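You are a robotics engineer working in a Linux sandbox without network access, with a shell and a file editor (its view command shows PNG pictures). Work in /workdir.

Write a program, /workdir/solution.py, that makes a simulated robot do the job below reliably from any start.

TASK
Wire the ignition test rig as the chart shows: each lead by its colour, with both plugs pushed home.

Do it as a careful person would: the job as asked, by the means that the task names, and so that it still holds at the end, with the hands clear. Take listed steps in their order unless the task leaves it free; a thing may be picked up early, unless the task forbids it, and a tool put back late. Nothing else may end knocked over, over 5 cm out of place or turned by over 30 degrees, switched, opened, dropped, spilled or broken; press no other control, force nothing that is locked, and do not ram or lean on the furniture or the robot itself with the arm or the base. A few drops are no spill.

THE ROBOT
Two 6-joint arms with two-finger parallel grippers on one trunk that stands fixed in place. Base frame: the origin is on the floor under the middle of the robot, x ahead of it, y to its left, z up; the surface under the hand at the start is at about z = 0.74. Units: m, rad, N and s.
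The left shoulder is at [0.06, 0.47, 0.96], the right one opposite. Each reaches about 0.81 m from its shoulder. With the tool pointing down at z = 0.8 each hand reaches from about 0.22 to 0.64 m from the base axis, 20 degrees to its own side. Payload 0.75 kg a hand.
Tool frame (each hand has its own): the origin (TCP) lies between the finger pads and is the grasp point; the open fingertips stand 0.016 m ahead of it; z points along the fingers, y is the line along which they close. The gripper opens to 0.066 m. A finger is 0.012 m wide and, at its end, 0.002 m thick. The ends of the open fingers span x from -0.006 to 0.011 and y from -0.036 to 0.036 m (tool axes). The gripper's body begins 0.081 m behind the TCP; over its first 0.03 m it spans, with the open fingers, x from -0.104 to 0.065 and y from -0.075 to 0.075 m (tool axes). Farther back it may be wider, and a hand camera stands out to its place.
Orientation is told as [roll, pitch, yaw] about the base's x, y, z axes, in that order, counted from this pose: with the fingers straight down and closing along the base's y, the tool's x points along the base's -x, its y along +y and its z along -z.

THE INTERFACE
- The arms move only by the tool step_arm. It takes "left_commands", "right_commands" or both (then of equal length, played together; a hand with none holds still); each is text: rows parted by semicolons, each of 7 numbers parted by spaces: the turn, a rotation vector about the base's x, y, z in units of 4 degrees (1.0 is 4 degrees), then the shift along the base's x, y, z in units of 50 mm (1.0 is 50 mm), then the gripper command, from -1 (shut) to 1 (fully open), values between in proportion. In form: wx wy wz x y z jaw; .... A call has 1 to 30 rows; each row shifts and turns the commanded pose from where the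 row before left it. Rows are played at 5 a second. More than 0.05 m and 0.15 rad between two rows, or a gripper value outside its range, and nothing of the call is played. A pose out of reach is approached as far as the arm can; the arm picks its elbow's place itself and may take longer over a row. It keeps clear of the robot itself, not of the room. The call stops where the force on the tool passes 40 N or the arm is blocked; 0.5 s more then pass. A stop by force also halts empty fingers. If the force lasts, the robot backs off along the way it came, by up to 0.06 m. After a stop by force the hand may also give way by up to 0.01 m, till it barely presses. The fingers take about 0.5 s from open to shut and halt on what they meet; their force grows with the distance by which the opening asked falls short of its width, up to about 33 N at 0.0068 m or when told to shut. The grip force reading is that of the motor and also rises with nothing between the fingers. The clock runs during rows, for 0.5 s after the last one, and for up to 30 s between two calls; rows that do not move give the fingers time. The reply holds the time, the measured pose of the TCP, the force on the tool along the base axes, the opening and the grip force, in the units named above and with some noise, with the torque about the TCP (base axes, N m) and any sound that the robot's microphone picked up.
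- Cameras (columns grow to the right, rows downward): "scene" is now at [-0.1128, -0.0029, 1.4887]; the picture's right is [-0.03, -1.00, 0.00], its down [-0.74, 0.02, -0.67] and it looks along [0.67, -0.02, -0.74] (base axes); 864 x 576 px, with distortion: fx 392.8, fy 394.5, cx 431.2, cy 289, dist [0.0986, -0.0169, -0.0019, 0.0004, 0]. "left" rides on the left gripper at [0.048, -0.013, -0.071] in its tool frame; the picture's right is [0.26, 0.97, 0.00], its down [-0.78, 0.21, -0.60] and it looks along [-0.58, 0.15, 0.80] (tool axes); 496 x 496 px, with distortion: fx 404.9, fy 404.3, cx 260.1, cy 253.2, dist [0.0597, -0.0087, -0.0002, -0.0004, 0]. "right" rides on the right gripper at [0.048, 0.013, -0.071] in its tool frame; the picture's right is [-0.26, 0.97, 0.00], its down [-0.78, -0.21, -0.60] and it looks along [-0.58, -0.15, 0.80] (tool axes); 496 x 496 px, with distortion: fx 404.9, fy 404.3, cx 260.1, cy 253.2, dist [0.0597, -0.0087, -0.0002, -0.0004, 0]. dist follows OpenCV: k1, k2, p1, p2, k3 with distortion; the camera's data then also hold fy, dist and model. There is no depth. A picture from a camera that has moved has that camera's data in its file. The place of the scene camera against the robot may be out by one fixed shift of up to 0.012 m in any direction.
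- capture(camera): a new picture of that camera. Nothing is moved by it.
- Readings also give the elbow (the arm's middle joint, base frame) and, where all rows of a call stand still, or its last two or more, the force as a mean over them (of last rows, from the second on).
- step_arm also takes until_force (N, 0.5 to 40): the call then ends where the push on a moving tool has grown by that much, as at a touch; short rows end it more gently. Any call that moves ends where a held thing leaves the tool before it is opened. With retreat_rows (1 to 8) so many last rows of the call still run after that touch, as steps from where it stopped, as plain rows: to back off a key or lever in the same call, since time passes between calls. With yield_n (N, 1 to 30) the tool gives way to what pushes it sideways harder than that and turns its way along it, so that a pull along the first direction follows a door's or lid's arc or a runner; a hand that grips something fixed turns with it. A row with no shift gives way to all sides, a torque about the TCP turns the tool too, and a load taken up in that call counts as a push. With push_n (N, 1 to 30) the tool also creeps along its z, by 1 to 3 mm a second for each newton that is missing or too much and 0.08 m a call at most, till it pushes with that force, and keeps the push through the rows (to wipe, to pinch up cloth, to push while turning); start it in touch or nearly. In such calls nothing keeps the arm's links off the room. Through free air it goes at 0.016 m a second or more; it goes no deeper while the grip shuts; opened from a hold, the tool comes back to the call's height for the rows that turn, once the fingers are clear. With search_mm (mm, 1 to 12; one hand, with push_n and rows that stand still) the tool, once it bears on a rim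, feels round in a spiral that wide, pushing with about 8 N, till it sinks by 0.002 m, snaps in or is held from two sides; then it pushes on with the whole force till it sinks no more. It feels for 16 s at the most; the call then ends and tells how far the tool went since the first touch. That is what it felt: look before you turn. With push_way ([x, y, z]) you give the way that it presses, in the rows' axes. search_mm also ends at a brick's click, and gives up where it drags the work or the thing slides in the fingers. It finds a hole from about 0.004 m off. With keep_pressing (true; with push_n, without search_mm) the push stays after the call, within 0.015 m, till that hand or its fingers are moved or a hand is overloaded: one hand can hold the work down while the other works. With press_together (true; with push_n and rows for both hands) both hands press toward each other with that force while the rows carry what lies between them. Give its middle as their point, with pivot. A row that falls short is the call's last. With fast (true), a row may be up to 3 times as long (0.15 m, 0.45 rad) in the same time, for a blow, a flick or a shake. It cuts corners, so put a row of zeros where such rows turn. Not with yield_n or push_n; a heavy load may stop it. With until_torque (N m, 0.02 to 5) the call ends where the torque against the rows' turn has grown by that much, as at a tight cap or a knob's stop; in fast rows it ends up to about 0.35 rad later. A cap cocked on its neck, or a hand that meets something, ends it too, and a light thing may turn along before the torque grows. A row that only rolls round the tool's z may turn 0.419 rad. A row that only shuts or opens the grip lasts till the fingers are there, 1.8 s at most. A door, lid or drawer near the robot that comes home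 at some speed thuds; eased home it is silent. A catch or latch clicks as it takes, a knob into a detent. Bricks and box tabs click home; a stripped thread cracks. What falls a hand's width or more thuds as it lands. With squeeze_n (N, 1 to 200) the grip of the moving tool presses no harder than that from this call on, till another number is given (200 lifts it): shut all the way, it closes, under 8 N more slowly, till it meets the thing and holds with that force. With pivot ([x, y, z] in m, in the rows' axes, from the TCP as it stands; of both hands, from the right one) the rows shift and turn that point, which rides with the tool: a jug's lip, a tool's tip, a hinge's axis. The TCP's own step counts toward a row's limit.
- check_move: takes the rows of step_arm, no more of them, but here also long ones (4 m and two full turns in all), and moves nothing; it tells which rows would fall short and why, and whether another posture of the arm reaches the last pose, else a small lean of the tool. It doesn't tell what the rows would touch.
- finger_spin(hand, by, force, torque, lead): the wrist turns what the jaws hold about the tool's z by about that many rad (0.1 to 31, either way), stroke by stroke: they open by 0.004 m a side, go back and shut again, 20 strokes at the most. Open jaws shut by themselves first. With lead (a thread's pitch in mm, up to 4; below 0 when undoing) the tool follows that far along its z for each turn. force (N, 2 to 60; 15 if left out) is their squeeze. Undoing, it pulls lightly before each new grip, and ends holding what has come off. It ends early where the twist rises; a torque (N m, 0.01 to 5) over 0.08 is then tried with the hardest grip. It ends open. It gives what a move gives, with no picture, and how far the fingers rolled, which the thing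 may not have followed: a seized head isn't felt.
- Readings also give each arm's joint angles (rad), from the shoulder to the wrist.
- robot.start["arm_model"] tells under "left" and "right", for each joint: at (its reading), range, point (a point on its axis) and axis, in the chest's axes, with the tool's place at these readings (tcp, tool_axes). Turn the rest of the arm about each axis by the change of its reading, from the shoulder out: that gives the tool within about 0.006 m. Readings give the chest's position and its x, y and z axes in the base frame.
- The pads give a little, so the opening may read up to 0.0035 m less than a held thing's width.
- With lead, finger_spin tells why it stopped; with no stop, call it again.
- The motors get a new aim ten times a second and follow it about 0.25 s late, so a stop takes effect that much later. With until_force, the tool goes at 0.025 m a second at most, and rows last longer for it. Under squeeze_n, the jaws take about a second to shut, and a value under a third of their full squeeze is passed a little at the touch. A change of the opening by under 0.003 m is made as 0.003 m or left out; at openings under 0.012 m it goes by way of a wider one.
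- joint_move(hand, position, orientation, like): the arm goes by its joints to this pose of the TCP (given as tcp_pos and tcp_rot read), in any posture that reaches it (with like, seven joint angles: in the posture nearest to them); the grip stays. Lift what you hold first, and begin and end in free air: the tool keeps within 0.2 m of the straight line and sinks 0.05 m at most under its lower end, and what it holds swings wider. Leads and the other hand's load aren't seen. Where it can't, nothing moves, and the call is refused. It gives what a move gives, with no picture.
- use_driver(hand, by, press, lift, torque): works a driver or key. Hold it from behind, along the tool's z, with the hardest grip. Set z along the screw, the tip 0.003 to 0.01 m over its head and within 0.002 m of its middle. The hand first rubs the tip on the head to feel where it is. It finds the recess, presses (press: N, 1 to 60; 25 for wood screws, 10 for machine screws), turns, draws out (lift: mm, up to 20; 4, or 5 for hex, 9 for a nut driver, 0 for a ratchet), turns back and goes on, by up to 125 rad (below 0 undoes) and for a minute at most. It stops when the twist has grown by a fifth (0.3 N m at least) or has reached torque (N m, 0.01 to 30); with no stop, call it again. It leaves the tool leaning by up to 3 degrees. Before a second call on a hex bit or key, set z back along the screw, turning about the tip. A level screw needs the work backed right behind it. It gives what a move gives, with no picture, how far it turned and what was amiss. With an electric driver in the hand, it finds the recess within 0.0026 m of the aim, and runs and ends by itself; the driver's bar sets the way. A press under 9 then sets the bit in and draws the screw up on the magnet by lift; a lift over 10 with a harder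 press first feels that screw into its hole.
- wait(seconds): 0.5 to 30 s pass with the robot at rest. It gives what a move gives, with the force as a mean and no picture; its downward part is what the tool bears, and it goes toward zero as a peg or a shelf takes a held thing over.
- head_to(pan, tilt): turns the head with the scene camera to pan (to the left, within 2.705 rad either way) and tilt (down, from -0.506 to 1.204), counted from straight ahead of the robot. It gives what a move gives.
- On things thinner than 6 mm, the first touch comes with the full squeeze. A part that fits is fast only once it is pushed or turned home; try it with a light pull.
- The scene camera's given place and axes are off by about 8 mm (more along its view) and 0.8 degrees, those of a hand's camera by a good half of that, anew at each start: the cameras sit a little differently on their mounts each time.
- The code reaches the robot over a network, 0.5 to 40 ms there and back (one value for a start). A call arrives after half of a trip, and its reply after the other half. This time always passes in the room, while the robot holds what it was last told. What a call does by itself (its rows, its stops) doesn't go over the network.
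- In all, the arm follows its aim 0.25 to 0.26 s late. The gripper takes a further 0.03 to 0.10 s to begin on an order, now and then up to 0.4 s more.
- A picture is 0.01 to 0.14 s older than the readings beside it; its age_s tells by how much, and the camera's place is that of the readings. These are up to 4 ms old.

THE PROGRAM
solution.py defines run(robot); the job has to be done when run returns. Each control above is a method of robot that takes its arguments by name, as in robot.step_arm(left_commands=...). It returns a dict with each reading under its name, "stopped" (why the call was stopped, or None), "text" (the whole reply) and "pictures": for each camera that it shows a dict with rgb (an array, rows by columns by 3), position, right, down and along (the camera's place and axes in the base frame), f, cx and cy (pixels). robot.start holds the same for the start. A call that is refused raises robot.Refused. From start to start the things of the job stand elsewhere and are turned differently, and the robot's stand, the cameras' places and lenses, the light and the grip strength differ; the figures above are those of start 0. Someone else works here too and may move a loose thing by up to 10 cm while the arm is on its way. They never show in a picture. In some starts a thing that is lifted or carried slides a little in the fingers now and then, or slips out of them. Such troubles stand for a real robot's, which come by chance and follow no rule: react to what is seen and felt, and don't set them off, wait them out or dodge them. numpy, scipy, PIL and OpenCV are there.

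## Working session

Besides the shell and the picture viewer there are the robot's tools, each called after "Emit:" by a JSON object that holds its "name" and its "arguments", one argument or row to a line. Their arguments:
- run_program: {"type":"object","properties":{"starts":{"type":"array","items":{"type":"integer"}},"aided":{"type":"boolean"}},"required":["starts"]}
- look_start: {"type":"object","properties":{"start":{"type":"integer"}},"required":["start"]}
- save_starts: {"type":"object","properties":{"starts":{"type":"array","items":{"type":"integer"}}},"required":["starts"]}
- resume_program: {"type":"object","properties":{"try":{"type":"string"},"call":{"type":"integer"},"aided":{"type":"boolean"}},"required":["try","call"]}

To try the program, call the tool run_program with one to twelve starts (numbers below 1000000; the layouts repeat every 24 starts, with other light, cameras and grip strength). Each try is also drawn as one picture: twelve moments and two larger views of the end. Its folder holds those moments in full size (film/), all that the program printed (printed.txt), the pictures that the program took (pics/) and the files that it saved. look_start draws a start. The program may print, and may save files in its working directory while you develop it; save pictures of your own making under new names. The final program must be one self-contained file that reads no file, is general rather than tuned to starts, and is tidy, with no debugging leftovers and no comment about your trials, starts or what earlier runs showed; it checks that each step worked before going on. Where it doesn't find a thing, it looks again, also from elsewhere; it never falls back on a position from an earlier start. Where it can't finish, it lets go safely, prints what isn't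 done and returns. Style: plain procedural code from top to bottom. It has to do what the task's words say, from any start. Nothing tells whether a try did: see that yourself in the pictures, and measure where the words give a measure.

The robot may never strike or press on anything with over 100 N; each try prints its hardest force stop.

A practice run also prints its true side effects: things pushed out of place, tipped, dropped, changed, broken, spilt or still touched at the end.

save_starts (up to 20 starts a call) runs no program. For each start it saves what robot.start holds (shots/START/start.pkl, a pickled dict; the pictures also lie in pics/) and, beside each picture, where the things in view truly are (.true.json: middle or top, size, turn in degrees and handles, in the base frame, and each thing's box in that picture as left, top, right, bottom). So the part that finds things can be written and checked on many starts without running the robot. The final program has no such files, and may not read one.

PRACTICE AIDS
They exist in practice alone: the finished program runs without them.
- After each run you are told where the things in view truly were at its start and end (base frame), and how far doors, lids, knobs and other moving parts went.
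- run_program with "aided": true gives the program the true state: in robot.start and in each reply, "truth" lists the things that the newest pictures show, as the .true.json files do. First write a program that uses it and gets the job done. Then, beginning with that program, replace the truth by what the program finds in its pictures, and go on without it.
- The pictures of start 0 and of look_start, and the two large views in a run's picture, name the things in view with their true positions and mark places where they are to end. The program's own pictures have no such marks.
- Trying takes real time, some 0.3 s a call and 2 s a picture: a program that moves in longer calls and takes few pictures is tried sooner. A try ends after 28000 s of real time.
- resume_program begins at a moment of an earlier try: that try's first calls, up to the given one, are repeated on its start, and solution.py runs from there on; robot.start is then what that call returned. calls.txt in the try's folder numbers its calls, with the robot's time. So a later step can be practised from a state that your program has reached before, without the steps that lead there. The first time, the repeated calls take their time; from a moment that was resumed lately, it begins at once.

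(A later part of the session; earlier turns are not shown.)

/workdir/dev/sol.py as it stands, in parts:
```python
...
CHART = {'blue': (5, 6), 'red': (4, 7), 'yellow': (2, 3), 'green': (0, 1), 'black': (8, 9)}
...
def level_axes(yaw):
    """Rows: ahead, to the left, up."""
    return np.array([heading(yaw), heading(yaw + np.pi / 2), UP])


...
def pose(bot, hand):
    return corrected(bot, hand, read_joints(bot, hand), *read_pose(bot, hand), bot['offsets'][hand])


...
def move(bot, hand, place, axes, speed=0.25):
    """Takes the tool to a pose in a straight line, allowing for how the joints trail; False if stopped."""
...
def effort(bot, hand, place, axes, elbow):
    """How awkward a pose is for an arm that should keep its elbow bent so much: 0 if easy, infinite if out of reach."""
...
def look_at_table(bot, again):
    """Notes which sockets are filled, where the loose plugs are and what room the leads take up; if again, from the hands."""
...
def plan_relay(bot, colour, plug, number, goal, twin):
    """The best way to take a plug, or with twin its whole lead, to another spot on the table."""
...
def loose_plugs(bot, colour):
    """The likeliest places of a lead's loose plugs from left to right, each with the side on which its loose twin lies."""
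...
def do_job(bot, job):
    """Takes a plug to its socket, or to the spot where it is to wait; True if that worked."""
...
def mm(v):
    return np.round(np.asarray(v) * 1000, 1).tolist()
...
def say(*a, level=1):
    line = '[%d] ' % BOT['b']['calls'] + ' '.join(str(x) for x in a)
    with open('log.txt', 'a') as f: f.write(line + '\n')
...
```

```bash
cd /workdir; cat src/s4.py src/dbg.py; cat dev/e12.py; cat dev/build.py; cat dev/res.sh
```

```text
# Finding plugs

def colour_maps(rgb, seen, cell):
    """How much each place of a view of the table looks like each lead."""
    rgb = np.where(seen[..., None], rgb / (np.median(rgb[seen], axis=0) + 1), 1).astype(np.float32)
    hue, saturation = hue_and_saturation(rgb)
    maps = {}
    for colour, centre in HUES.items():
        strength = saturation * ramp(np.abs((hue - centre + 180) % 360 - 180), 32, 18)
        full = np.clip(np.sort(strength, axis=None)[-int(1e-4 / cell ** 2)], 0.45, 1.2)
        maps[colour] = ramp(strength, 0.1, 0.85 * full)
    level = cv2.GaussianBlur(rgb.max(-1), (0, 0), 0.0006 / cell)
    disc = cv2.getStructuringElement(cv2.MORPH_ELLIPSE, (int(0.022 / cell) | 1,) * 2)
    ground = cv2.morphologyEx(np.minimum(level, 1.15), cv2.MORPH_CLOSE, disc)
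    maps['black'] = ramp(level / (ground + 0.01), 0.85, 0.62) * ramp(saturation, 0.4, 0.25) * ramp(ground, 0.45, 0.65)
    return maps


def plug_template(yaw, cell):
    half = int(0.04 / cell)
    dx, dy = np.mgrid[-half:half + 1, -half:half + 1] * cell
    s = dx * np.cos(yaw) + dy * np.sin(yaw)
    t = np.abs(dy * np.cos(yaw) - dx * np.sin(yaw))

    def patch(s0, s1, t0, t1):
        inside = ramp(np.minimum(s - s0, s1 - s), -cell / 2, cell / 2) * ramp(np.minimum(t - t0, t1 - t), -cell / 2, cell / 2)
        return inside / inside.sum()

    return (0.7 * patch(-0.013, 0.013, 0.002, 0.0055) + 0.3 * patch(-0.036, -0.013, -1, 0.0025)
            - 0.4 * patch(-0.02, 0.014, 0.008, 0.012) - 0.3 * patch(0.017, 0.036, 0.002, 0.007)
            - 0.2 * patch(0.028, 0.038, -1, 0.004) - 0.3 * patch(-0.034, -0.018, 0.0055, 0.008)).astype(np.float32)


def plug_candidates(member, grid, cell, count):
    """The places in a colour map that look most like a lying plug, best first."""
    yaws = np.radians(np.arange(-180, 180, 7.5))
    scores = np.array([filtered(member, plug_template(yaw, cell)) for yaw in yaws])
    best, which = scores.max(0), scores.argmax(0)
    found = []
    while len(found) < count and best.max() > 0.2:
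        spot = np.unravel_index(best.argmax(), best.shape)
        found.append({'place': grid[spot], 'yaw': yaws[which[spot]], 'score': float(best[spot])})
        offset, way = grid - grid[spot], heading(yaws[which[spot]])
        best[np.linalg.norm(offset - np.clip(offset @ way, -0.025, 0.012)[..., None] * way, axis=-1) < 0.011] = 0
    return found


def filled_sockets(rig, view):
    """The sockets that a head picture shows with a plug of the right colour in them."""
    cell, axes = 0.001, level_axes(rig['yaw'])
    grid, rgb, seen = flat_view(view, rig['centre'] - 0.06 * axes[0], axes, (0.07, 0.36), cell)
    barrels = {colour: ndimage.uniform_filter(member, (21, 7)) for colour, member in colour_maps(rgb, seen, cell).items()}
    return {number for colour in CHART for number in CHART[colour]
            if barrels[colour][np.linalg.norm(grid - socket_place(rig, number) + FRONT * axes[0], axis=-1) < 0.004].max() > 0.5}


def table_maps(bot, view, cell):
    """Colour maps of the table before the rig, without the plugs that are home."""
    centre, axes = bot['rig']['centre'], level_axes(bot['rig']['yaw'])
    box = np.array(list(itertools.product((-0.04, 0.0), (-0.008, 0.008), (-0.008, 0.008)))) @ axes
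    view = covered(view, *(socket_place(bot['rig'], number) + box for number in bot['home']))
    grid, rgb, seen = flat_view(view, np.r_[centre[:2] - [0.15, 0], LYING], np.eye(3), (0.19, 0.61), cell)
    seen &= (grid - centre) @ axes[0] < -0.004
    on_table = (grid[..., 0] > max(CHEST_EDGE, centre[0] - 0.32)) & (np.abs(grid[..., 1]) < 0.68)
    return grid, {colour: member * on_table for colour, member in colour_maps(rgb, seen, cell).items()}


def plug_axis(state):
    """A plug's state is its middle, its yaw and its pitch."""
    return np.cos(state[4]) * heading(state[3]) + np.sin(state[4]) * UP


def plug_outline(view, state):
    """Outline points of a plug with their neighbours, points inside them, and which of them its own barrel leaves in sight."""
    axis = plug_axis(state)
    to_eye = view['eye'] - state[:3]
    facing = to_eye - axis * (to_eye @ axis)
    distance = np.linalg.norm(facing)
    facing = facing / distance
    across = np.cross(axis, facing)
    flip = 0.0 if to_eye @ axis < 0 else np.pi
    rows = []
    for side in (1, -1):
        for s0, s1, r0, r1, count in ((REAR + 0.002, FRONT - 0.002, BARREL, BARREL, 12), (TAIL + 0.001, REAR - 0.003, 0.0028, 0.0038, 6),
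                                      (TIP - 0.007, TIP - 0.002, PIN, PIN, 4)):
            flare = (r1 - r0) / (s1 - s0)
            s, r = np.linspace(s0, s1, count), np.linspace(r0, r1, count)
            graze = side * np.arccos(np.clip((r + flare * (to_eye @ axis - s)) / distance, -1, 1))
            rows += list(np.c_[s, r, graze, s + 0.0002, r + 0.0002 * flare, graze, s])
    rim = BARREL - 0.0003
    rows += [(FRONT, rim, a, FRONT, rim, a + 0.02, FRONT - 0.004) for a in flip + np.linspace(-1.0, 1.0, 9)]
    rows += [(REAR, rim, a, REAR, rim, a + 0.02, REAR + 0.004) for a in flip + np.array([-2.1, -1.9, 1.9, 2.1])]
    rows = np.array(rows)
    points = [state[:3] + np.outer(s, axis) + np.outer(r * np.cos(a), facing) + np.outer(r * np.sin(a), across)
              for s, r, a in (rows[:, :3].T, rows[:, 3:6].T)]
    end = state[:3] + (TIP - PIN) * axis
    sight = unit(view['eye'] - end)
    onward = unit(axis - sight * (axis @ sight))
    angles = np.linspace(-0.8, 0.8, 7)
    dome = [end + PIN * (np.outer(np.cos(a), onward) + np.outer(np.sin(a), across)) for a in (angles, angles + 0.02)]
    inner = np.vstack([state[:3] + np.outer(rows[:, 6], axis), np.tile(end, (len(angles), 1))])
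    points = np.concatenate([points, dome], axis=1)
    beyond, back = (points[0] - state[:3]) @ axis - FRONT, points[0] - view['eye']
    crossing = points[0] - back * (beyond / np.maximum(back @ axis, 1e-6))[:, None] - state[:3] - FRONT * axis
    return points, inner, (beyond < 0.001) | (np.linalg.norm(crossing, axis=1) > BARREL + 0.0003)


def fit_plug(view, start, expected, spread, reaches):
    """Fits a plug's outline to the edges in a picture, held near an expected state; gives the share of the outline found."""
    state, steps = np.array(start, float), np.array([1e-5] * 3 + [1e-3] * 2)
    for reach in reaches:
        points, inner, shown = plug_outline(view, state)
        pixels, normals = outward(view, points, inner)
        edges, strength = find_edges(view['rgb'], pixels, normals, reach, any_step)
        shown &= visible(view, pixels)
        weight = ramp(strength, 0.03, 0.1) * shown

        def misses(s):
            return np.r_[((project(view, plug_outline(view, s)[0][0]) - edges) * normals).sum(1) * weight, 0.3 * (s - expected) / spread]

        for _ in range(4):
            now = misses(state)
            trust = np.r_[1 / np.hypot(1, now[:-5] / max(0.4, reach / 6)), np.ones(5)]
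            slopes = np.array([misses(state + step) - now for step in np.diag(steps)]).T
            state = state - steps * np.linalg.lstsq(slopes * trust[:, None], now * trust, rcond=None)[0]
    return state, np.sum((np.abs(misses(state)[:-5]) < 0.8) & (weight > 0.3)) / max(shown.sum(), 20)


def likeness(view, spot):
    """How much each pixel of a hand's picture looks like each lead, against the table round a spot."""
    _, ground, seen = flat_view(view, np.r_[spot[:2], TABLE], np.eye(3), (0.06, 0.06), 0.003)
    ground = np.median(ground[seen] if seen.any() else view['rgb'].reshape(-1, 3), axis=0)
    rgb = cv2.GaussianBlur(view['rgb'], (0, 0), 1.0) / (ground + 1).astype(np.float32)
    hue, saturation = hue_and_saturation(rgb)
    maps = {colour: ramp(saturation, 0.14, 0.34) * ramp(np.abs((hue - centre + 180) % 360 - 180), 36, 18) for colour, centre in HUES.items()}
    level = rgb.mean(-1)
    whitest_near = cv2.dilate(rgb.min(-1), np.ones((21, 21))) + 0.01
    maps['black'] = ramp(saturation, 0.45, 0.25) * np.maximum(ramp(level, 0.95, 0.45), ramp(level / whitest_near, 0.85, 0.68))
    return maps


def match_plug(view, member, state, turns, shifts, prices, count):
    """The turned and shifted states of a plug that best fit a picture's edges and a map of its colour, with their scores."""
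    smooth, scores, states = cv2.GaussianBlur(view['rgb'], (0, 0), 1.5), [], []
    for turn, price in zip(turns, prices):
        turned = state + np.r_[0, 0, 0, turn]
        points, inner, _ = plug_outline(view, turned)
        along = (points[0] - state[:3]) @ plug_axis(turned)
        body = along < FRONT + 0.001
        normals = outward(view, points, inner)[1][body]
        pixels = project(view, points[0][body] + shifts[:, None])
        edge = ramp(any_step(sample(smooth, pixels - 2 * normals), sample(smooth, pixels + 2 * normals)), 0.02, 0.2)
        inside, outside = (sample(member, pixels + k * normals) for k in (-3, 3))
        fits = (edge * inside + inside - 0.5 * outside - 0.7) * visible(view, pixels)
        scores.append(np.average(fits, 1, np.where(along[body] > FRONT - 0.001, 2, 1)) - price)
        states.append(turned + np.pad(shifts, ((0, 0), (0, 2))))
    scores, states, found = np.concatenate(scores), np.concatenate(states), []
    for _ in range(count):
        found.append((scores.max(), states[scores.argmax()]))
        scores[np.linalg.norm((states - found[-1][1]) / [0.003, 0.003, 0.002, 0.3, 0.15], axis=1) < 1] = -np.inf
    return found


def see_lying(view, member, state, reach):
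    """The state of a lying plug that a hand's picture shows within reach of where it is expected, or None."""
    steps = np.linspace(-reach, reach, 1 + int(2 * reach / 0.0015))
    shifts = np.array(list(itertools.product(steps, steps, [0])))
    yaws = np.arange(-0.15, 0.16, 0.075) if reach < 0.015 else np.arange(-np.pi, np.pi, np.pi / 24)
    prices = [0.05 * np.linalg.norm(shifts, axis=1) / reach + 0.03 * abs(yaw) for yaw in yaws]
    fits = []
    for score, start in match_plug(view, member, state, np.outer(yaws, [1, 0]), shifts, prices, 8):
        state, share = fit_plug(view, start, start, np.array([0.004, 0.004, 0.0015, 0.1, 0.03]), (6, 4, 2, 2))
        fits.append((share + 0.5 * score, state))
    merit, state = max(fits, key=lambda fit: fit[0])
    say('  plug merit %.2f' % merit, mm(state[:3]), state[3:].round(2))  #D
    BOT['seen'] = (merit, state)  #D
    return state if merit > 0.65 else None


def crowding(view, others, state, along, across, heights):
    """How much of two boxes beside a plug's axis a picture shows taken up by other leads."""
    s, t, h = np.meshgrid(np.linspace(*along, 7), np.r_[np.linspace(*across, 4), -np.linspace(*across, 4)], heights)
    pixels = project(view, state[:3] + np.c_[s.ravel(), t.ravel(), h.ravel()] @ level_axes(state[3]))[None]
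    return float(np.mean((sample(others, pixels) > 0.7) & visible(view, pixels)))


def see_gap(view, state, yaw):
    """How far a plug stands out of its socket, by the crescent of brass above it; None if that is not made out."""
    axes, angles = level_axes(yaw), np.linspace(0.7, np.pi - 0.7, 13)
    spokes = np.outer(np.cos(angles), axes[1]) + np.outer(np.sin(angles), UP)

    def arcs(centres, radius, contrast):
        inside, outside = (sample(view['rgb'], project(view, centres[:, None] + (radius + step) * spokes)) for step in (-0.0005, 0.0005))
        return np.maximum(contrast(inside, outside), 0).mean(1)

    shifts = np.array(list(itertools.product(np.arange(-0.005, 0.016, 0.0002), np.arange(-0.002, 0.0021, 0.0004), [0])))
    centres = state[:3] + FRONT * plug_axis(state) + shifts @ axes
    rims = arcs(centres, RING, dark_to_white)
    gaps = np.arange(0, 0.012, 0.0002)
    noses = arcs(centres[rims.argmax()] - np.outer(gaps, axes[0]), BARREL + 0.0003, any_step)
    say('  gap', mm(gaps[noses.argmax()]), 'rim %.2f nose %.2f' % (rims.max(), noses.max()))  #D
    return gaps[noses.argmax()] if rims.max() > 0.3 and noses.max() > 0.1 else None


def see_held(view, member, grip, opening):
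    """Refits the plug between the fingers; the view and the state are told in the frame of the grip."""
    frame = attitude(0, grip['lean'], 0)
    view = covered(view, finger_corners(np.sign(view['eye'][1]), opening + 0.001, 0.055, 0.0006) @ frame.T)
    shifts = np.array(list(itertools.product(np.arange(-0.009, 0.0091, 0.0005), [-0.0005, 0, 0.0005], np.arange(-0.005, 0.0051, 0.0005))))
    pitches = np.arange(-0.4, 0.41, 0.04)
    prices = [0.012 * np.hypot(np.linalg.norm(shifts / [0.003, 0.001, 0.0015], axis=1), pitch / 0.06) for pitch in pitches]
    fits = []
    for score, start in match_plug(view, member, grip['state'], np.outer(pitches, [0, 1]), shifts, prices, 4):
        fits.append((*fit_plug(view, start, grip['state'], np.array([0.004, 0.0004, 0.002, 0.015, 0.06]), (4, 3, 2, 2)), score))
    return max(fits, key=lambda fit: fit[1] + 2 * fit[2])[:2]




RESUME = None
LOG = []
def mm(v):
    return np.round(np.asarray(v) * 1000, 1).tolist()
BOT = {}
def say(*a, level=1):
    line = '[%d] ' % BOT['b']['calls'] + ' '.join(str(x) for x in a)
    with open('log.txt', 'a') as f: f.write(line + '\n')
def note_sounds(bot, hand):
    r = bot['reading']
    extra = [l for l in r['text'].split('\n') if l.strip() and not l.startswith(('left', 'right', 'chest', 'head', 'time', 'stops so far'))]
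    if r['stopped']: say('STOP', hand, r['stopped'], mm(pose(bot, hand)[0]), r[hand + '_force'])
    elif extra: say('   text', extra)
def restore(bot):
    BOT['b'] = bot; bot['calls'] = 0
    if RESUME:
        bot.update(pickle.load(open(RESUME, 'rb')) if isinstance(RESUME, str) else pickle.loads(RESUME))
        bot['pushes'] = {}
        return True
def summary(bot):
    print('failed', len(bot['failed']), 'calls', bot['calls'])
def checkpoint(bot):
    pickle.dump({k: v for k, v in bot.items() if k not in ('robot', 'reading', 'table')}, open('state%04d.pkl' % bot['calls'], 'wb'))
def sketch(bot, view, state, tag, extra=None):
    pickle.dump((dict(view, rgb=view['rgb'].astype(np.uint8), clear=view['clear'].astype(np.uint8), extra=extra), state), open('v%04d_%s_%d.pkl' % (bot['calls'], tag, len(os.listdir('.'))), 'wb'))
def sketch_table(bot, view, maps):
    pickle.dump((dict(view, rgb=view['rgb'].astype(np.uint8), clear=None), bot['table']['plugs'], bot['rig'], set(bot['home']), bot['reading'].get('truth')), open('t%04d.pkl' % bot['calls'], 'wb'))
    if maps: cv2.imwrite('m%04d.png' % bot['calls'], (255 * np.clip(sum(maps[c][..., None] * np.array(k) for c, k in zip(CHART, ((1, .3, 0), (0, 0, 1), (0, 1, 1), (0, 1, 0), (1, 1, 1)))), 0, 1))[::-1, ::-1].astype(np.uint8))
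def tell_truth(bot, hand, grip, number):
    if 'truth' not in bot['reading']: return
    r = bot['robot'].wait(seconds=0.5); bot['calls'] += 1
    middle = tool_point(bot, hand, held_point(grip, 0))
    things = [t for t in r.get('truth', []) if 'plug' in t['name']]
    if things:
        t = min(things, key=lambda t: np.linalg.norm(t['centre'] - middle))
        axis = pose(bot, hand)[1] @ unit(held_point(grip, 1) - held_point(grip, 0))
        say('  truth', mm(t['centre']), '-believed', mm(t['centre'] - middle), 'yaw', t['yaw'] + 90, round(np.degrees(np.arctan2(axis[1], axis[0])), 1), 'tilt', t['tilt'], round(np.degrees(np.arcsin(axis[2])), 1), t.get('foot_top_z'))

def note_stiffness(bot, hand, sent, free, force, depth):
    pass
PATHS = {'B': [(0.07, 0.03, 0.33, 0.1), (0.07, 0.03, 0.25, 0.03), (-0.06, 0.03, 0.20, 0.08), (-0.06, 0.0, 0.10, 0.1)],
         'C': [(0.07, 0.04, 0.33, 0.08), (0.07, 0.04, 0.22, 0.025), (-0.07, 0.04, 0.20, 0.08), (-0.05, -0.02, 0.12, 0.08)]}
def hoist(bot, hand, spot, axes, twin):
    path = np.array(PATHS[bot['path']])
    way = spot + path[:, :3] * [1, twin, 1] @ level_axes(bot['rig']['yaw'])
    tops = np.linspace(np.r_[pose(bot, hand)[0][:2], way[0, 2]], way[0], 11)
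    top = next((top for top in tops if effort(bot, hand, top, axes, 0.7) < 1), way[0])
    for stop, speed in zip([top, *way], [0.1, *path[:, 3]]):
        move(bot, hand, stop, axes, speed)
    return True

def experiment(bot):
    look_at_table(bot, False)
    for k in range(20):
        colour = ('green', 'black')[k % 2]; bot['path'] = 'BC'[k // 4 % 2]
        goal = {'green': (0.45, 0.12), 'black': (-0.42, -0.16)}[colour][k // 2 % 2]
        plugs = loose_plugs(bot, colour); plug = plugs[(k // 2 + k // 8) % 2]
        if plug['score'] < 0.5: plug = max(plugs, key=lambda p: p['score'])
        job = plan_relay(bot, colour, plug, CHART[colour][0], goal, plug['twin']); job.update(colour=colour, plug=plug)
        if 'spot' not in job: continue
        ok = do_job(bot, job); look_at_table(bot, False)
        say('RES', bot['path'], colour, job['twin'], ok, mm(job['spot']), [(mm(p['place'] - job['spot'])[:2], round(p['yaw'], 1), round(p['score'], 2)) for p in loose_plugs(bot, colour)])
import sys,re,glob
# build.py [final] [resume-state-file]
src=''.join(open(f).read() for f in sorted(glob.glob('/workdir/src/s[0-9].py')))
if 'final' in sys.argv:
    out=[]
    for l in src.split('\n'):
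        if l.endswith('#D'):
            pass
            continue
        out.append(l)
    src='\n'.join(out).replace('resumed or ','')
else:
    dbg=open('/workdir/src/dbg.py').read()
    if len(sys.argv)>1: dbg=dbg.replace('RESUME = None','RESUME = %r'%open(sys.argv[1],'rb').read())
    src+=dbg
    open('/workdir/dev/sol.py','w').write(src)
open('/workdir/solution.py','w').write(src)
compile(src,'solution.py','exec')
#!/bin/bash
# res.sh run-prefix : short account of each try
for d in /workdir/runs/$1*; do echo "== $(basename $d)"; grep -E "JOB|SETBACK|STOP|pushed|INSPECT|gap |no grasp|plug merit|shut|touched \[" $d/log.txt | python3 -c "
import sys,re
out=[];insp=[]
for l in sys.stdin:
    n=l.split(']')[0][1:]; w=l.split()
    if 'JOB' in l: out.append('\n %s %s%s%s%s'%(n,w[2][:3],w[3],w[4][0],' relay' if 'relay' in l else ' hoist' if 'hoist' in l else ''))
    elif 'INSPECT' in l: out.append(('\n %s I'%n if not out[-1].startswith((' g','\n %s I'%n)) and ' I' not in ''.join(out[-3:]) else ' I')+w[2])
    elif ' gap ' in l: out.append(' g%s'%w[2] if float(w[2])>0.5 else '')
    elif 'merit' in l: out.append(' m%s'%w[3] if float(w[3])<0.85 else '')
    elif 'shut' in l: out.append(' w%s'%w[2] if not 0.0095<float(w[2])<0.011 else '')
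    elif 'touched' in l: out.append(' T')
    elif 'pushed' in l: out.append(' %s/%s%s'%(w[2],w[4],'*' if w[6]=='True' else ''))
    elif 'STOP' in l: out.append(' STOP@%s'%n)
    elif 'SETBACK' in l: out.append(' FAIL')
    elif 'no grasp' in l: out.append(' nograsp')
print(''.join(out).replace('\n',' |'))
"; done
```

```bash
cd /workdir; cat dev/exp.py; cat dev/xv.py; ls runs | tail -12; grep RES runs/031*/log.txt | cut -c1-200
```

```text
import sys
# exp.py experiment-file state-file [name=value...]: builds solution.py = debug program with run() replaced
import subprocess
subprocess.run(['python3','/workdir/dev/build.py',sys.argv[2]],check=True)
src=open('/workdir/solution.py').read()
src+='\n'+'\n'.join(sys.argv[3:])+'\n'+open(sys.argv[1]).read()+'''
def run(robot):
    bot = {'robot': robot, 'reading': robot.start}
    restore(bot)
    experiment(bot)
'''
open('/workdir/solution.py','w').write(src)
import sys,glob,cv2,numpy as np; sys.path.insert(0,'/workdir/dev')
from util import *
ims=[]
for f in sorted(glob.glob('/workdir/runs/'+sys.argv[1]+'*/x0*.png')):
    im=cv2.imread(f)[90:420,40:720].copy(); cv2.putText(im,f.split('/')[-1],(3,15),0,0.5,(0,255,255),1); ims.append(cv2.resize(im,None,fx=.66,fy=.66,interpolation=cv2.INTER_AREA))
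sheet(ims,4)
026_start16
026_start33
027_start16
028_start16
029_start11
029_start15
029_start20
029_start23
029_start3
029_start40
030_start23
031_start20
[82] RES B green -1 True [384.6, 512.7, 746.0] [([2.1, 2.6], np.float64(0.0), 0.77), ([-39.9, -81.4], np.float64(-0.1), 0.77)]
[124] RES B black -1 True [392.7, -367.3, 746.0] [([-1.5, -0.9], np.float64(-0.1), 0.94), ([-48.0, -59.4], np.float64(-0.3), 0.86)]
[167] RES B green 1 True [387.9, 152.7, 746.0] [([-119.7, 130.1], np.float64(1.3), 0.83), ([0.3, -1.9], np.float64(0.0), 0.79)]
[205] RES B black 1 True [391.1, -187.3, 746.0] [([-32.8, 53.1], np.float64(0.0), 0.9), ([0.2, -0.9], np.float64(0.1), 0.77)]
[252] RES C green -1 True [384.6, 512.7, 746.0] [([-2.4, 4.1], np.float64(-0.3), 0.8), ([-54.9, -69.4], np.float64(-0.4), 0.81)]
[296] RES C black -1 True [392.7, -367.3, 746.0] [([-0.0, -2.4], np.float64(-0.1), 0.93), ([-51.0, -80.4], np.float64(-0.4), 0.95)]
[339] RES C green 1 True [387.9, 152.7, 746.0] [([-55.2, 59.6], np.float64(0.3), 0.78), ([-2.7, -1.9], np.float64(0.3), 0.79)]
[377] RES C black 1 True [391.1, -187.3, 746.0] [([-110.8, 84.6], np.float64(1.0), 0.91), ([-2.8, -3.9], np.float64(0.4), 0.64)]
[427] RES B green 1 True [385.4, 432.7, 746.0] [([-46.6, 51.1], np.float64(0.0), 0.79), ([-1.6, 0.1], np.float64(0.3), 0.79)]
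[467] RES B black 1 True [393.5, -447.3, 746.0] [([-153.7, 119.6], np.float64(1.4), 0.97), ([-2.2, 1.1], np.float64(0.1), 0.9)]
[512] RES B green -1 True [387.2, 232.7, 746.0] [([-0.5, -2.4], np.float64(0.0), 0.77), ([-24.5, -75.9], np.float64(0.0), 0.75)]
[529] RES B black -1 False [390.3, -107.3, 746.0] [([-150.6, -220.4], np.float64(1.4), 0.97), ([0.9, -338.9], np.float64(0.1), 0.91)]
[578] RES C green 1 True [385.4, 432.7, 746.0] [([-13.6, 48.1], np.float64(-0.1), 0.8), ([-0.1, 0.1], np.float64(0.1), 0.8)]
[621] RES C black 1 True [393.5, -447.3, 746.0] [([-36.7, -7.9], np.float64(-0.3), 0.9), ([-134.2, -21.4], np.float64(-2.7), 0.57)]
[668] RES C green -1 True [387.2, 232.7, 746.0] [([-5.0, 0.6], np.float64(-0.4), 0.76), ([-74.0, -62.4], np.float64(-0.4), 0.78)]
[709] RES C black -1 True [390.3, -107.3, 746.0] [([-3.6, -2.9], np.float64(-0.7), 0.94), ([-90.6, -61.4], np.float64(-1.0), 0.97)]
[757] RES B green -1 True [384.6, 512.7, 746.0] [([-0.9, 5.6], np.float64(-0.3), 0.79), ([-47.4, -61.9], np.float64(-0.3), 0.81)]
[799] RES B black -1 True [392.7, -367.3, 746.0] [([-0.0, 0.6], np.float64(0.0), 0.91), ([-42.0, -110.4], np.float64(-0.5), 0.84)]
[846] RES B green 1 True [387.9, 152.7, 746.0] [([-32.7, 64.1], np.float64(0.0), 0.77), ([-1.2, -0.4], np.float64(0.1), 0.76)]
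[887] RES B black 1 True [391.1, -187.3, 746.0] [([-35.8, 50.1], np.float64(0.1), 0.85), ([-1.3, -0.9], np.float64(0.3), 0.68)]
```

```bash
cd /workdir; cat > dev/e13.py <<'EOF'
PATH = np.array([(0.07, 0.03, 0.33, 0.1), (0.07, 0.03, 0.25, 0.03), (-0.06, 0.03, 0.20, 0.08), (-0.06, 0.0, 0.10, 0.1)])
def snap(bot):
    return bot['robot'].capture(camera='scene')['pictures']['scene']['rgb'][..., ::-1]
def hoist(bot, hand, spot, axes, twin):
    way = spot + PATH[:, :3] * [1, twin, 1] @ level_axes(bot['rig']['yaw'])
    tops = np.linspace(np.r_[pose(bot, hand)[0][:2], way[0, 2]], way[0], 11)
    top = next((top for top in tops if effort(bot, hand, top, axes, 0.7) < 1), way[0])
    for k, (stop, speed) in enumerate(zip([top, *way], [0.1, *PATH[:, 3]])):
        move(bot, hand, stop, axes, speed)
        if k == 1:
            ims = []
            for t in (0.5, 5.0, 0.5, 0):
                if bot['k'] < 4: ims.append(snap(bot))
                if t: bot['reading'] = bot['robot'].wait(seconds=t)
            if ims: cv2.imwrite('h%02d.png' % bot['k'], np.hstack([(ims[0] // 2 + ims[1] // 2), (ims[2] // 2 + ims[3] // 2)]))
    return True

def experiment(bot):
    look_at_table(bot, False)
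    for k in range(20):
        colour = ('green', 'black')[k % 2]; bot['k'] = k
        goal = {'green': (0.45, 0.12), 'black': (-0.42, -0.16)}[colour][k // 2 % 2]
        plugs = loose_plugs(bot, colour); plug = plugs[(k // 2 + k // 8) % 2]
        if plug['score'] < 0.5: plug = max(plugs, key=lambda p: p['score'])
        job = plan_relay(bot, colour, plug, CHART[colour][0], goal, plug['twin']); job.update(colour=colour, plug=plug)
        if 'spot' not in job: continue
        ok = do_job(bot, job); look_at_table(bot, False)
        say('RES', colour, job['twin'], ok, mm(job['spot']), [(mm(p['place'] - job['spot'])[:2], float(round(p['yaw'], 1)), round(p['score'], 2)) for p in loose_plugs(bot, colour)])
EOF
python3 dev/exp.py dev/e13.py runs/029_start20/state0036.pkl
```

```text
(no output)
```

Emit:
{"name": "resume_program", "arguments": {
  "try": "029_start20",
  "call": 36
}}

```text
start 20: the program ran to its end; ended at 1207 s after 762 calls; force stops 0; side effects: none; picture: runs/032_start20/film.png
truly, at the start (base frame, m): green test lead middle [0.353, 0.113, 0.743]; green bullet plug middle [0.423, 0.173, 0.746], turned -72.0 degrees; green bullet plug middle [0.445, 0.107, 0.746], turned -72.0 degrees; yellow test lead middle [0.365, 0.347, 0.743]; yellow bullet plug middle [0.457, 0.328, 0.746], turned -124.0 degrees; yellow bullet plug middle [0.418, 0.27, 0.746], turned -124.0 degrees; red test lead middle [0.317, -0.299, 0.743]; red bullet plug middle [0.399, -0.236, 0.746], turned -72.0 degrees; red bullet plug middle [0.42, -0.303, 0.746], turned -72.0 degrees; blue test lead middle [0.374, -0.009, 0.743]; blue bullet plug middle [0.459, 0.007, 0.746], turned -92.0 degrees; blue bullet plug middle [0.457, -0.062, 0.746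], turned -92.0 degrees; black test lead middle [0.262, -0.02, 0.743]; black bullet plug middle [0.347, 0.018, 0.746], turned -88.0 degrees; black bullet plug middle [0.349, -0.052, 0.746], turned -88.0 degrees
truly, at the end (base frame, m): green test lead middle [0.287, 0.099, 0.747]; green bullet plug middle [0.386, 0.087, 0.746], turned 105.0 degrees; green bullet plug middle [0.354, 0.153, 0.746], turned 96.0 degrees; yellow test lead middle [0.365, 0.347, 0.743]; yellow bullet plug middle [0.457, 0.328, 0.746], turned -124.0 degrees; yellow bullet plug middle [0.418, 0.27, 0.746], turned -124.0 degrees; red test lead middle [0.317, -0.298, 0.743]; red bullet plug middle [0.399, -0.236, 0.746], turned -72.0 degrees; red bullet plug middle [0.42, -0.303, 0.746], turned -72.0 degrees; blue test lead middle [0.28, 0.055, 0.744]; blue bullet plug middle [0.351, 0.03, 0.746], turned 75.0 degrees; blue bullet plug middle [0.349, -0.005, 0.749], turned 21.0 degrees; black test lead middle [0.277, -0.079, 0.743]; black bullet plug middle [0.389, -0.114, 0.746], turned -125.0 degrees; black bullet plug middle [0.247, -0.183, 0.746], turned -170.0 degrees
```

```bash
cd /workdir; grep RES runs/032*/log.txt | cut -c1-200; python3 -c "
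import cv2,numpy as np,glob
ims=[cv2.imread(f) for f in sorted(glob.glob('runs/032_start20/h0*.png'))]
cv2.imwrite('dev/a.png',cv2.resize(np.vstack([i[:460] for i in ims]),None,fx=.75,fy=.75,interpolation=cv2.INTER_AREA))"
```

```text
[78] RES green -1 True [384.6, 512.7, 746.0] [([-0.9, 1.1], -0.1, 0.78), ([-39.9, -72.4], -0.1, 0.8)]
[120] RES black -1 True [392.7, -367.3, 746.0] [([1.5, 0.6], -0.1, 0.94), ([-30.0, -47.4], 0.0, 0.94)]
[163] RES green 1 True [388.5, 92.7, 746.0] [([-39.3, 67.1], 0.1, 0.8), ([-1.8, -1.9], 0.1, 0.79)]
[205] RES black 1 True [391.1, -187.3, 746.0] [([-46.3, 59.1], 0.0, 0.96), ([-1.3, 0.6], 0.1, 0.82)]
[254] RES green -1 True [384.6, 512.7, 746.0] [([-17.4, -0.4], 0.3, 0.82), ([-53.4, -6.4], -3.0, 0.37)]
[295] RES black -1 True [392.7, -367.3, 746.0] [([-63.0, -2.4], 0.3, 0.85), ([-148.5, -8.4], -3.1, 0.55)]
[339] RES green -1 True [387.8, 172.7, 746.0] [([-7.0, -2.4], -1.0, 0.82), ([-134.5, -27.9], -1.6, 0.87)]
[354] RES black -1 False [390.3, -107.3, 746.0] [([-60.6, -262.4], 0.3, 0.84), ([-146.1, -268.4], -3.1, 0.55)]
[396] RES green 1 True [385.4, 432.7, 746.0] [([-114.1, 129.1], 1.0, 0.61), ([-1.6, 1.6], 0.0, 0.78)]
[406] RES black -1 False [392.7, -367.3, 746.0] [([-63.0, -2.4], 0.3, 0.84), ([-148.5, -8.4], -3.1, 0.55)]
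[415] RES green -1 False [387.8, 172.7, 746.0] [([-116.5, 389.1], 1.0, 0.58), ([-4.0, 261.6], 0.0, 0.78)]
[455] RES black 1 True [391.1, -187.3, 746.0] [([-37.3, 36.6], 0.1, 0.64), ([-10.3, -5.4], 0.4, 0.65)]
[499] RES green 1 True [385.2, 452.7, 746.0] [([-116.9, -21.4], 2.5, 0.32), ([-82.4, -48.4], -0.7, 0.84)]
[545] RES black 1 True [393.5, -447.3, 746.0] [([-147.7, 8.6], -3.1, 0.58), ([-60.7, 2.6], -0.1, 0.82)]
[589] RES green -1 True [387.8, 172.7, 746.0] [([-5.5, -2.4], -0.4, 0.8), ([-41.5, -38.4], -0.3, 0.79)]
[599] RES black 1 False [391.1, -187.3, 746.0] [([-146.8, -251.4], -3.1, 0.59), ([-58.3, -257.4], -0.1, 0.81)]
[647] RES green -1 True [384.6, 512.7, 746.0] [([0.6, 2.6], -0.4, 0.79), ([-81.9, -70.9], -0.5, 0.73)]
[655] RES black 1 False [393.5, -447.3, 746.0] [([-147.7, 8.6], -3.1, 0.58), ([-60.7, 2.6], -0.1, 0.8)]
[698] RES green 1 True [388.5, 92.7, 746.0] [([-37.8, 65.6], 0.1, 0.81), ([-4.8, -0.4], 0.3, 0.78)]
[737] RES black -1 True [390.3, -107.3, 746.0] [([-3.6, -2.9], -0.7, 0.93), ([-147.6, -70.4], -1.4, 0.97)]
```

View /workdir/dev/a.png

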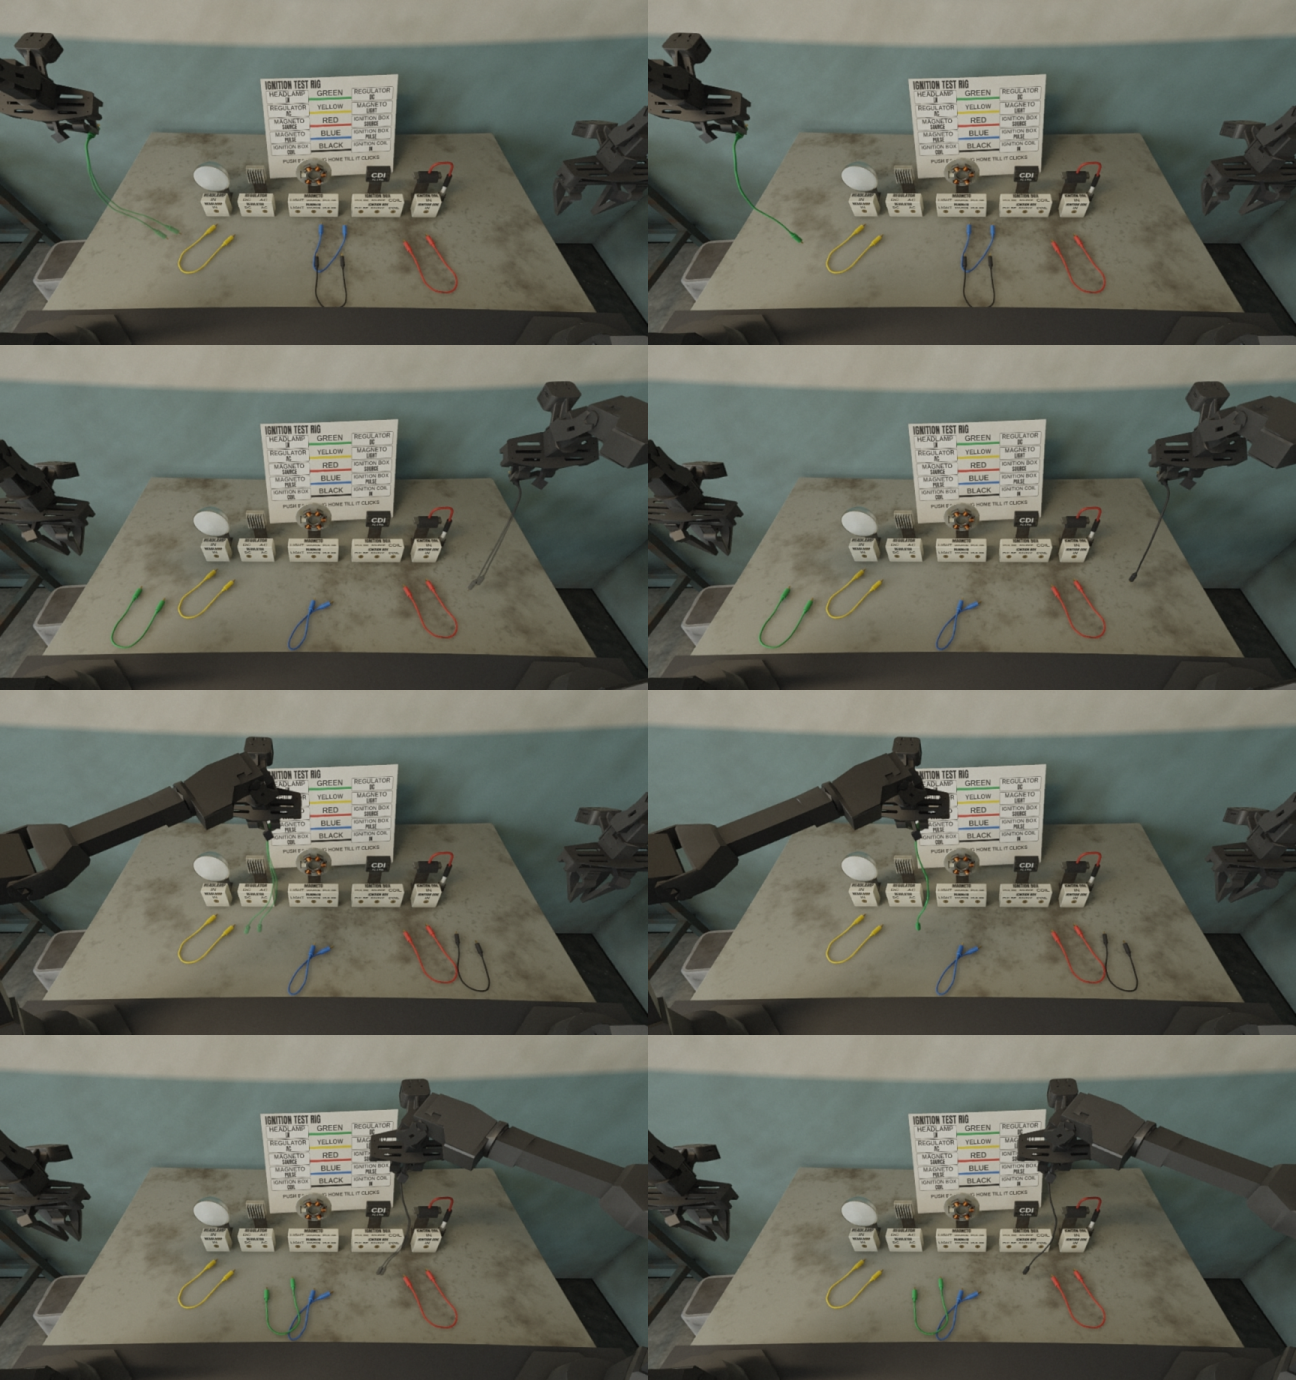

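```bash
cd /workdir; cat > dev/e14.py <<'EOF'
PATH = np.array([(0.05, 0.02, 0.33, -0.8, 0.1), (0.05, 0.02, 0.25, -0.8, 0.04), (-0.06, 0.03, 0.20, -0.4, 0.08), (-0.06, 0.0, 0.10, 0.0, 0.1)])
def hoist(bot, hand, spot, axes, twin):
    way = spot + PATH[:, :3] * [1, twin, 1] @ level_axes(bot['rig']['yaw'])
    tops = np.linspace(np.r_[pose(bot, hand)[0][:2], way[0, 2]], way[0], 11)
    top = next((top for top in tops if effort(bot, hand, top, axes, 0.7) < 1), way[0])
    move(bot, hand, top, axes, 0.12)
    share = next((s for s in (1, 0.7, 0.4) if all(effort(bot, hand, w, level_axes(s * y * twin).T @ axes, 0.6) < 4 for w, y in zip(way, PATH[:, 3]))), 0)
    bot['share'] = share
    for k, (stop, yaw, speed) in enumerate(zip(way, PATH[:, 3], PATH[:, 4])):
        move(bot, hand, stop, level_axes(share * yaw * twin).T @ axes, speed)
        if k == 0: bot['reading'] = bot['robot'].wait(seconds=3)
    return True

def experiment(bot):
    look_at_table(bot, False)
    for k in range(20):
        colour = ('green', 'black')[k % 2]; bot['k'] = k
        goal = {'green': (0.45, 0.12), 'black': (-0.42, -0.16)}[colour][k // 2 % 2]
        plugs = loose_plugs(bot, colour); plug = plugs[(k // 2 + k // 8) % 2]
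        if plug['score'] < 0.6: plug = max(plugs, key=lambda p: p['score'])
        job = plan_relay(bot, colour, plug, CHART[colour][0], goal, plug['twin']); job.update(colour=colour, plug=plug)
        if 'spot' not in job: continue
        ok = do_job(bot, job); look_at_table(bot, False)
        say('RES', colour, job['twin'], bot.get('share'), ok, mm(job['spot']), [(mm(p['place'] - job['spot'])[:2], float(round(p['yaw'], 1)), round(p['score'], 2)) for p in loose_plugs(bot, colour)])
EOF
python3 dev/exp.py dev/e14.py runs/029_start20/state0036.pkl
```

```text
(no output)
```

Emit:
{"name": "resume_program", "arguments": {
  "try": "029_start20",
  "call": 36
}}

```text
start 20: the program ran to its end; ended at 1259 s after 846 calls; force stops 1, the hardest at 44 N; side effects: none; picture: runs/033_start20/film.png
truly, at the start (base frame, m): green test lead middle [0.353, 0.113, 0.743]; green bullet plug middle [0.423, 0.173, 0.746], turned -72.0 degrees; green bullet plug middle [0.445, 0.107, 0.746], turned -72.0 degrees; yellow test lead middle [0.365, 0.347, 0.743]; yellow bullet plug middle [0.457, 0.328, 0.746], turned -124.0 degrees; yellow bullet plug middle [0.418, 0.27, 0.746], turned -124.0 degrees; red test lead middle [0.317, -0.299, 0.743]; red bullet plug middle [0.399, -0.236, 0.746], turned -72.0 degrees; red bullet plug middle [0.42, -0.303, 0.746], turned -72.0 degrees; blue test lead middle [0.374, -0.009, 0.743]; blue bullet plug middle [0.459, 0.007, 0.746], turned -92.0 degrees; blue bullet plug middle [0.457, -0.062, 0.746], turned -92.0 degrees; black test lead middle [0.262, -0.02, 0.743]; black bullet plug middle [0.347, 0.018, 0.746], turned -88.0 degrees; black bullet plug middle [0.349, -0.052, 0.746], turned -88.0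 degrees
truly, at the end (base frame, m): green test lead middle [0.239, 0.166, 0.716]; green bullet plug middle [0.359, 0.161, 0.746], turned 104.0 degrees; yellow test lead middle [0.365, 0.347, 0.743]; yellow bullet plug middle [0.457, 0.328, 0.746], turned -124.0 degrees; yellow bullet plug middle [0.418, 0.27, 0.746], turned -124.0 degrees; red test lead middle [0.317, -0.294, 0.743]; red bullet plug middle [0.4, -0.237, 0.746], turned -74.0 degrees; red bullet plug middle [0.42, -0.303, 0.746], turned -74.0 degrees; blue test lead middle [0.278, 0.039, 0.743]; blue bullet plug middle [0.352, 0.02, 0.746], turned -114.0 degrees; blue bullet plug middle [0.365, -0.001, 0.746], turned -88.0 degrees; black test lead middle [0.219, -0.196, 0.693]; black bullet plug middle [0.329, -0.201, 0.746], turned -96.0 degrees
```

```bash
cd /workdir; grep RES runs/033*/log.txt | cut -c1-200
```

```text
[84] RES green -1 1 True [384.6, 512.7, 746.0] [([-60.9, 31.1], 0.4, 0.81), ([-93.9, 16.1], -2.7, 0.39)]
[124] RES black -1 1 True [392.7, -367.3, 746.0] [([-1.5, 0.6], 0.0, 0.94), ([-133.5, -147.9], -1.3, 0.95)]
[169] RES green -1 1 True [387.8, 172.7, 746.0] [([-19.0, -6.9], 0.3, 0.8), ([-53.5, -17.4], -2.9, 0.37)]
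[178] RES black 1 1 False [391.1, -187.3, 746.0] [([0.2, -179.4], 0.0, 0.92), ([-131.8, -327.9], -1.3, 0.95)]
[223] RES green -1 1 True [384.6, 512.7, 746.0] [([-117.9, -64.9], 2.7, 0.3), ([-83.4, -78.4], -0.4, 0.81)]
[263] RES black -1 1 True [392.7, -367.3, 746.0] [([-63.0, -3.9], 0.3, 0.81), ([-147.0, -5.4], 3.0, 0.57)]
[311] RES green -1 1 True [387.8, 172.7, 746.0] [([-40.0, -6.9], 0.1, 0.83), ([-74.5, -15.9], -2.9, 0.33)]
[352] RES black 1 1 True [391.1, -187.3, 746.0] [([-109.3, 87.6], 1.2, 0.94), ([-5.8, -2.4], 0.5, 0.6)]
[398] RES green -1 1 True [384.6, 512.7, 746.0] [([-8.4, 1.1], 0.3, 0.79), ([-42.9, -9.4], -2.9, 0.35)]
[442] RES black -1 1 True [392.7, -367.3, 746.0] [([-1.5, -2.4], 0.0, 0.87), ([-109.5, -155.4], -1.2, 0.91)]
[485] RES green -1 1 True [387.8, 172.7, 746.0] [([-8.5, -3.9], 0.1, 0.81), ([-44.5, -11.4], -2.9, 0.35)]
[526] RES black -1 1 True [390.3, -107.3, 746.0] [([0.9, -1.4], 0.0, 0.9), ([-66.6, -124.4], -0.7, 0.92)]
[569] RES green -1 1 True [384.6, 512.7, 746.0] [([-9.9, -1.9], -0.9, 0.79), ([-149.4, -57.4], -1.4, 0.44)]
[610] RES black 1 0 True [393.5, -447.3, 746.0] [([-149.2, -16.9], -3.1, 0.56), ([-60.7, -33.4], -0.3, 0.92)]
[653] RES green -1 1 True [387.8, 172.7, 746.0] [([-1.0, -0.9], -0.1, 0.76), ([-73.0, -117.9], -0.7, 0.84)]
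[692] RES black -1 1 True [390.3, -107.3, 746.0] [([-2.1, -1.4], -0.5, 0.89), ([-101.1, -95.9], -1.0, 0.96)]
[735] RES green -1 1 True [384.6, 512.7, 746.0] [([-59.4, -0.4], 0.4, 0.82), ([-92.4, -15.4], -2.7, 0.4)]
[776] RES black -1 1 True [392.7, -367.3, 746.0] [([-1.5, -0.9], -0.1, 0.94), ([-93.0, -114.9], -0.9, 0.93)]
[820] RES green -1 1 True [387.8, 172.7, 746.0] [([-32.5, -6.9], 0.3, 0.83), ([-67.0, -17.4], -2.9, 0.37)]
[863] RES black 1 1 True [391.1, -187.3, 746.0] [([-64.3, -9.9], -0.1, 0.77), ([-143.8, -9.9], -3.0, 0.54)]
```

```bash
cd /workdir; cat > dev/e15.py <<'EOF'
PATHS = {'B': [(0.07, 0.03, 0.33), (0.07, 0.03, 0.28), (0.07, 0.03, 0.25), (0.03, 0.03, 0.235), (-0.015, 0.03, 0.22), (-0.06, 0.03, 0.20), (-0.06, 0.015, 0.15), (-0.06, 0.0, 0.10), (-0.03, 0, 0.06)],
         'D': [(0.12, 0.03, 0.33), (0.12, 0.03, 0.28), (0.08, 0.03, 0.265), (0.03, 0.03, 0.25), (-0.02, 0.03, 0.23), (-0.06, 0.02, 0.19), (-0.06, 0.01, 0.15), (-0.05, 0.0, 0.10), (-0.03, 0, 0.06)]}
def hoist(bot, hand, spot, axes, twin):
    PATH = np.array(PATHS[bot['path']])
    way = spot + PATH[:, :3] * [1, twin, 1] @ level_axes(bot['rig']['yaw'])
    tops = np.linspace(np.r_[pose(bot, hand)[0][:2], way[0, 2]], way[0], 11)
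    top = next((top for top in tops if effort(bot, hand, top, axes, 0.7) < 1), way[0])
    move(bot, hand, top, axes, 0.12)
    ims = []
    for k, stop in enumerate(way):
        move(bot, hand, stop, axes, 0.08)
        if k == 0: bot['reading'] = bot['robot'].wait(seconds=3)
        r = bot['robot'].capture(camera='scene')
        ims.append(r['pictures']['scene']['rgb'][..., ::-1])
        things = sorted([t for t in r['truth'] if 'plug' in t['name'] and bot['colour'] in t['name']], key=lambda t: t['centre'][2])
        say('TR', [(np.round((np.array(t['centre']) - spot) * 1000).astype(int).tolist(), t['yaw'], t['tilt']) for t in things])
    cv2.imwrite('h%02d.png' % bot['k'], np.hstack(ims))
    return True

def experiment(bot):
    look_at_table(bot, False)
    for k in range(8):
        colour = ('green', 'black')[k % 2]; bot['k'] = k; bot['colour'] = colour; bot['path'] = 'DB'[k // 4]
        goal = {'green': (0.45, 0.12), 'black': (-0.42, -0.16)}[colour][k // 2 % 2]
        plugs = loose_plugs(bot, colour); plug = plugs[(k // 2 + k // 8) % 2]
        if plug['score'] < 0.6: plug = max(plugs, key=lambda p: p['score'])
        job = plan_relay(bot, colour, plug, CHART[colour][0], goal, plug['twin']); job.update(colour=colour, plug=plug)
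        if 'spot' not in job: continue
        ok = do_job(bot, job); look_at_table(bot, False)
        say('RES', bot['path'], colour, job['twin'], job['hand'], job['lean'], ok, mm(job['spot']), [(mm(p['place'] - job['spot'])[:2], float(round(p['yaw'], 1)), round(p['score'], 2)) for p in loose_plugs(bot, colour)])
EOF
python3 dev/exp.py dev/e15.py runs/029_start20/state0036.pkl
```

```text
(no output)
```

Emit:
{"name": "resume_program", "arguments": {
  "try": "029_start20",
  "call": 36,
  "aided": true
}}

```text
start 20: the program ran to its end; ended at 581 s after 461 calls; force stops 0; side effects: none; picture: runs/034_start20/film.png
truly, at the start (base frame, m): green test lead middle [0.353, 0.113, 0.743]; green bullet plug middle [0.423, 0.173, 0.746], turned -72.0 degrees; green bullet plug middle [0.445, 0.107, 0.746], turned -72.0 degrees; yellow test lead middle [0.365, 0.347, 0.743]; yellow bullet plug middle [0.457, 0.328, 0.746], turned -124.0 degrees; yellow bullet plug middle [0.418, 0.27, 0.746], turned -124.0 degrees; red test lead middle [0.317, -0.299, 0.743]; red bullet plug middle [0.399, -0.236, 0.746], turned -72.0 degrees; red bullet plug middle [0.42, -0.303, 0.746], turned -72.0 degrees; blue test lead middle [0.374, -0.009, 0.743]; blue bullet plug middle [0.459, 0.007, 0.746], turned -92.0 degrees; blue bullet plug middle [0.457, -0.062, 0.746], turned -92.0 degrees; black test lead middle [0.262, -0.02, 0.743]; black bullet plug middle [0.347, 0.018, 0.746], turned -88.0 degrees; black bullet plug middle [0.349, -0.052, 0.746], turned -88.0 degrees
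truly, at the end (base frame, m): green test lead middle [0.285, 0.093, 0.743]; green bullet plug middle [0.348, 0.135, 0.746], turned -95.0 degrees; green bullet plug middle [0.386, 0.087, 0.746], turned -77.0 degrees; yellow test lead middle [0.365, 0.347, 0.743]; yellow bullet plug middle [0.457, 0.328, 0.746], turned -124.0 degrees; yellow bullet plug middle [0.418, 0.27, 0.746], turned -124.0 degrees; red test lead middle [0.317, -0.298, 0.743]; red bullet plug middle [0.399, -0.236, 0.746], turned -72.0 degrees; red bullet plug middle [0.419, -0.302, 0.746], turned -75.0 degrees; blue test lead middle [0.326, 0.003, 0.743]; blue bullet plug middle [0.414, 0.014, 0.746], turned -94.0 degrees; blue bullet plug middle [0.407, -0.046, 0.746], turned -90.0 degrees; black test lead middle [0.273, -0.196, 0.744]; black bullet plug middle [0.261, -0.088, 0.747], turned -17.0 degrees; black bullet plug middle [0.391, -0.19, 0.746], turned -75.0 degrees
```

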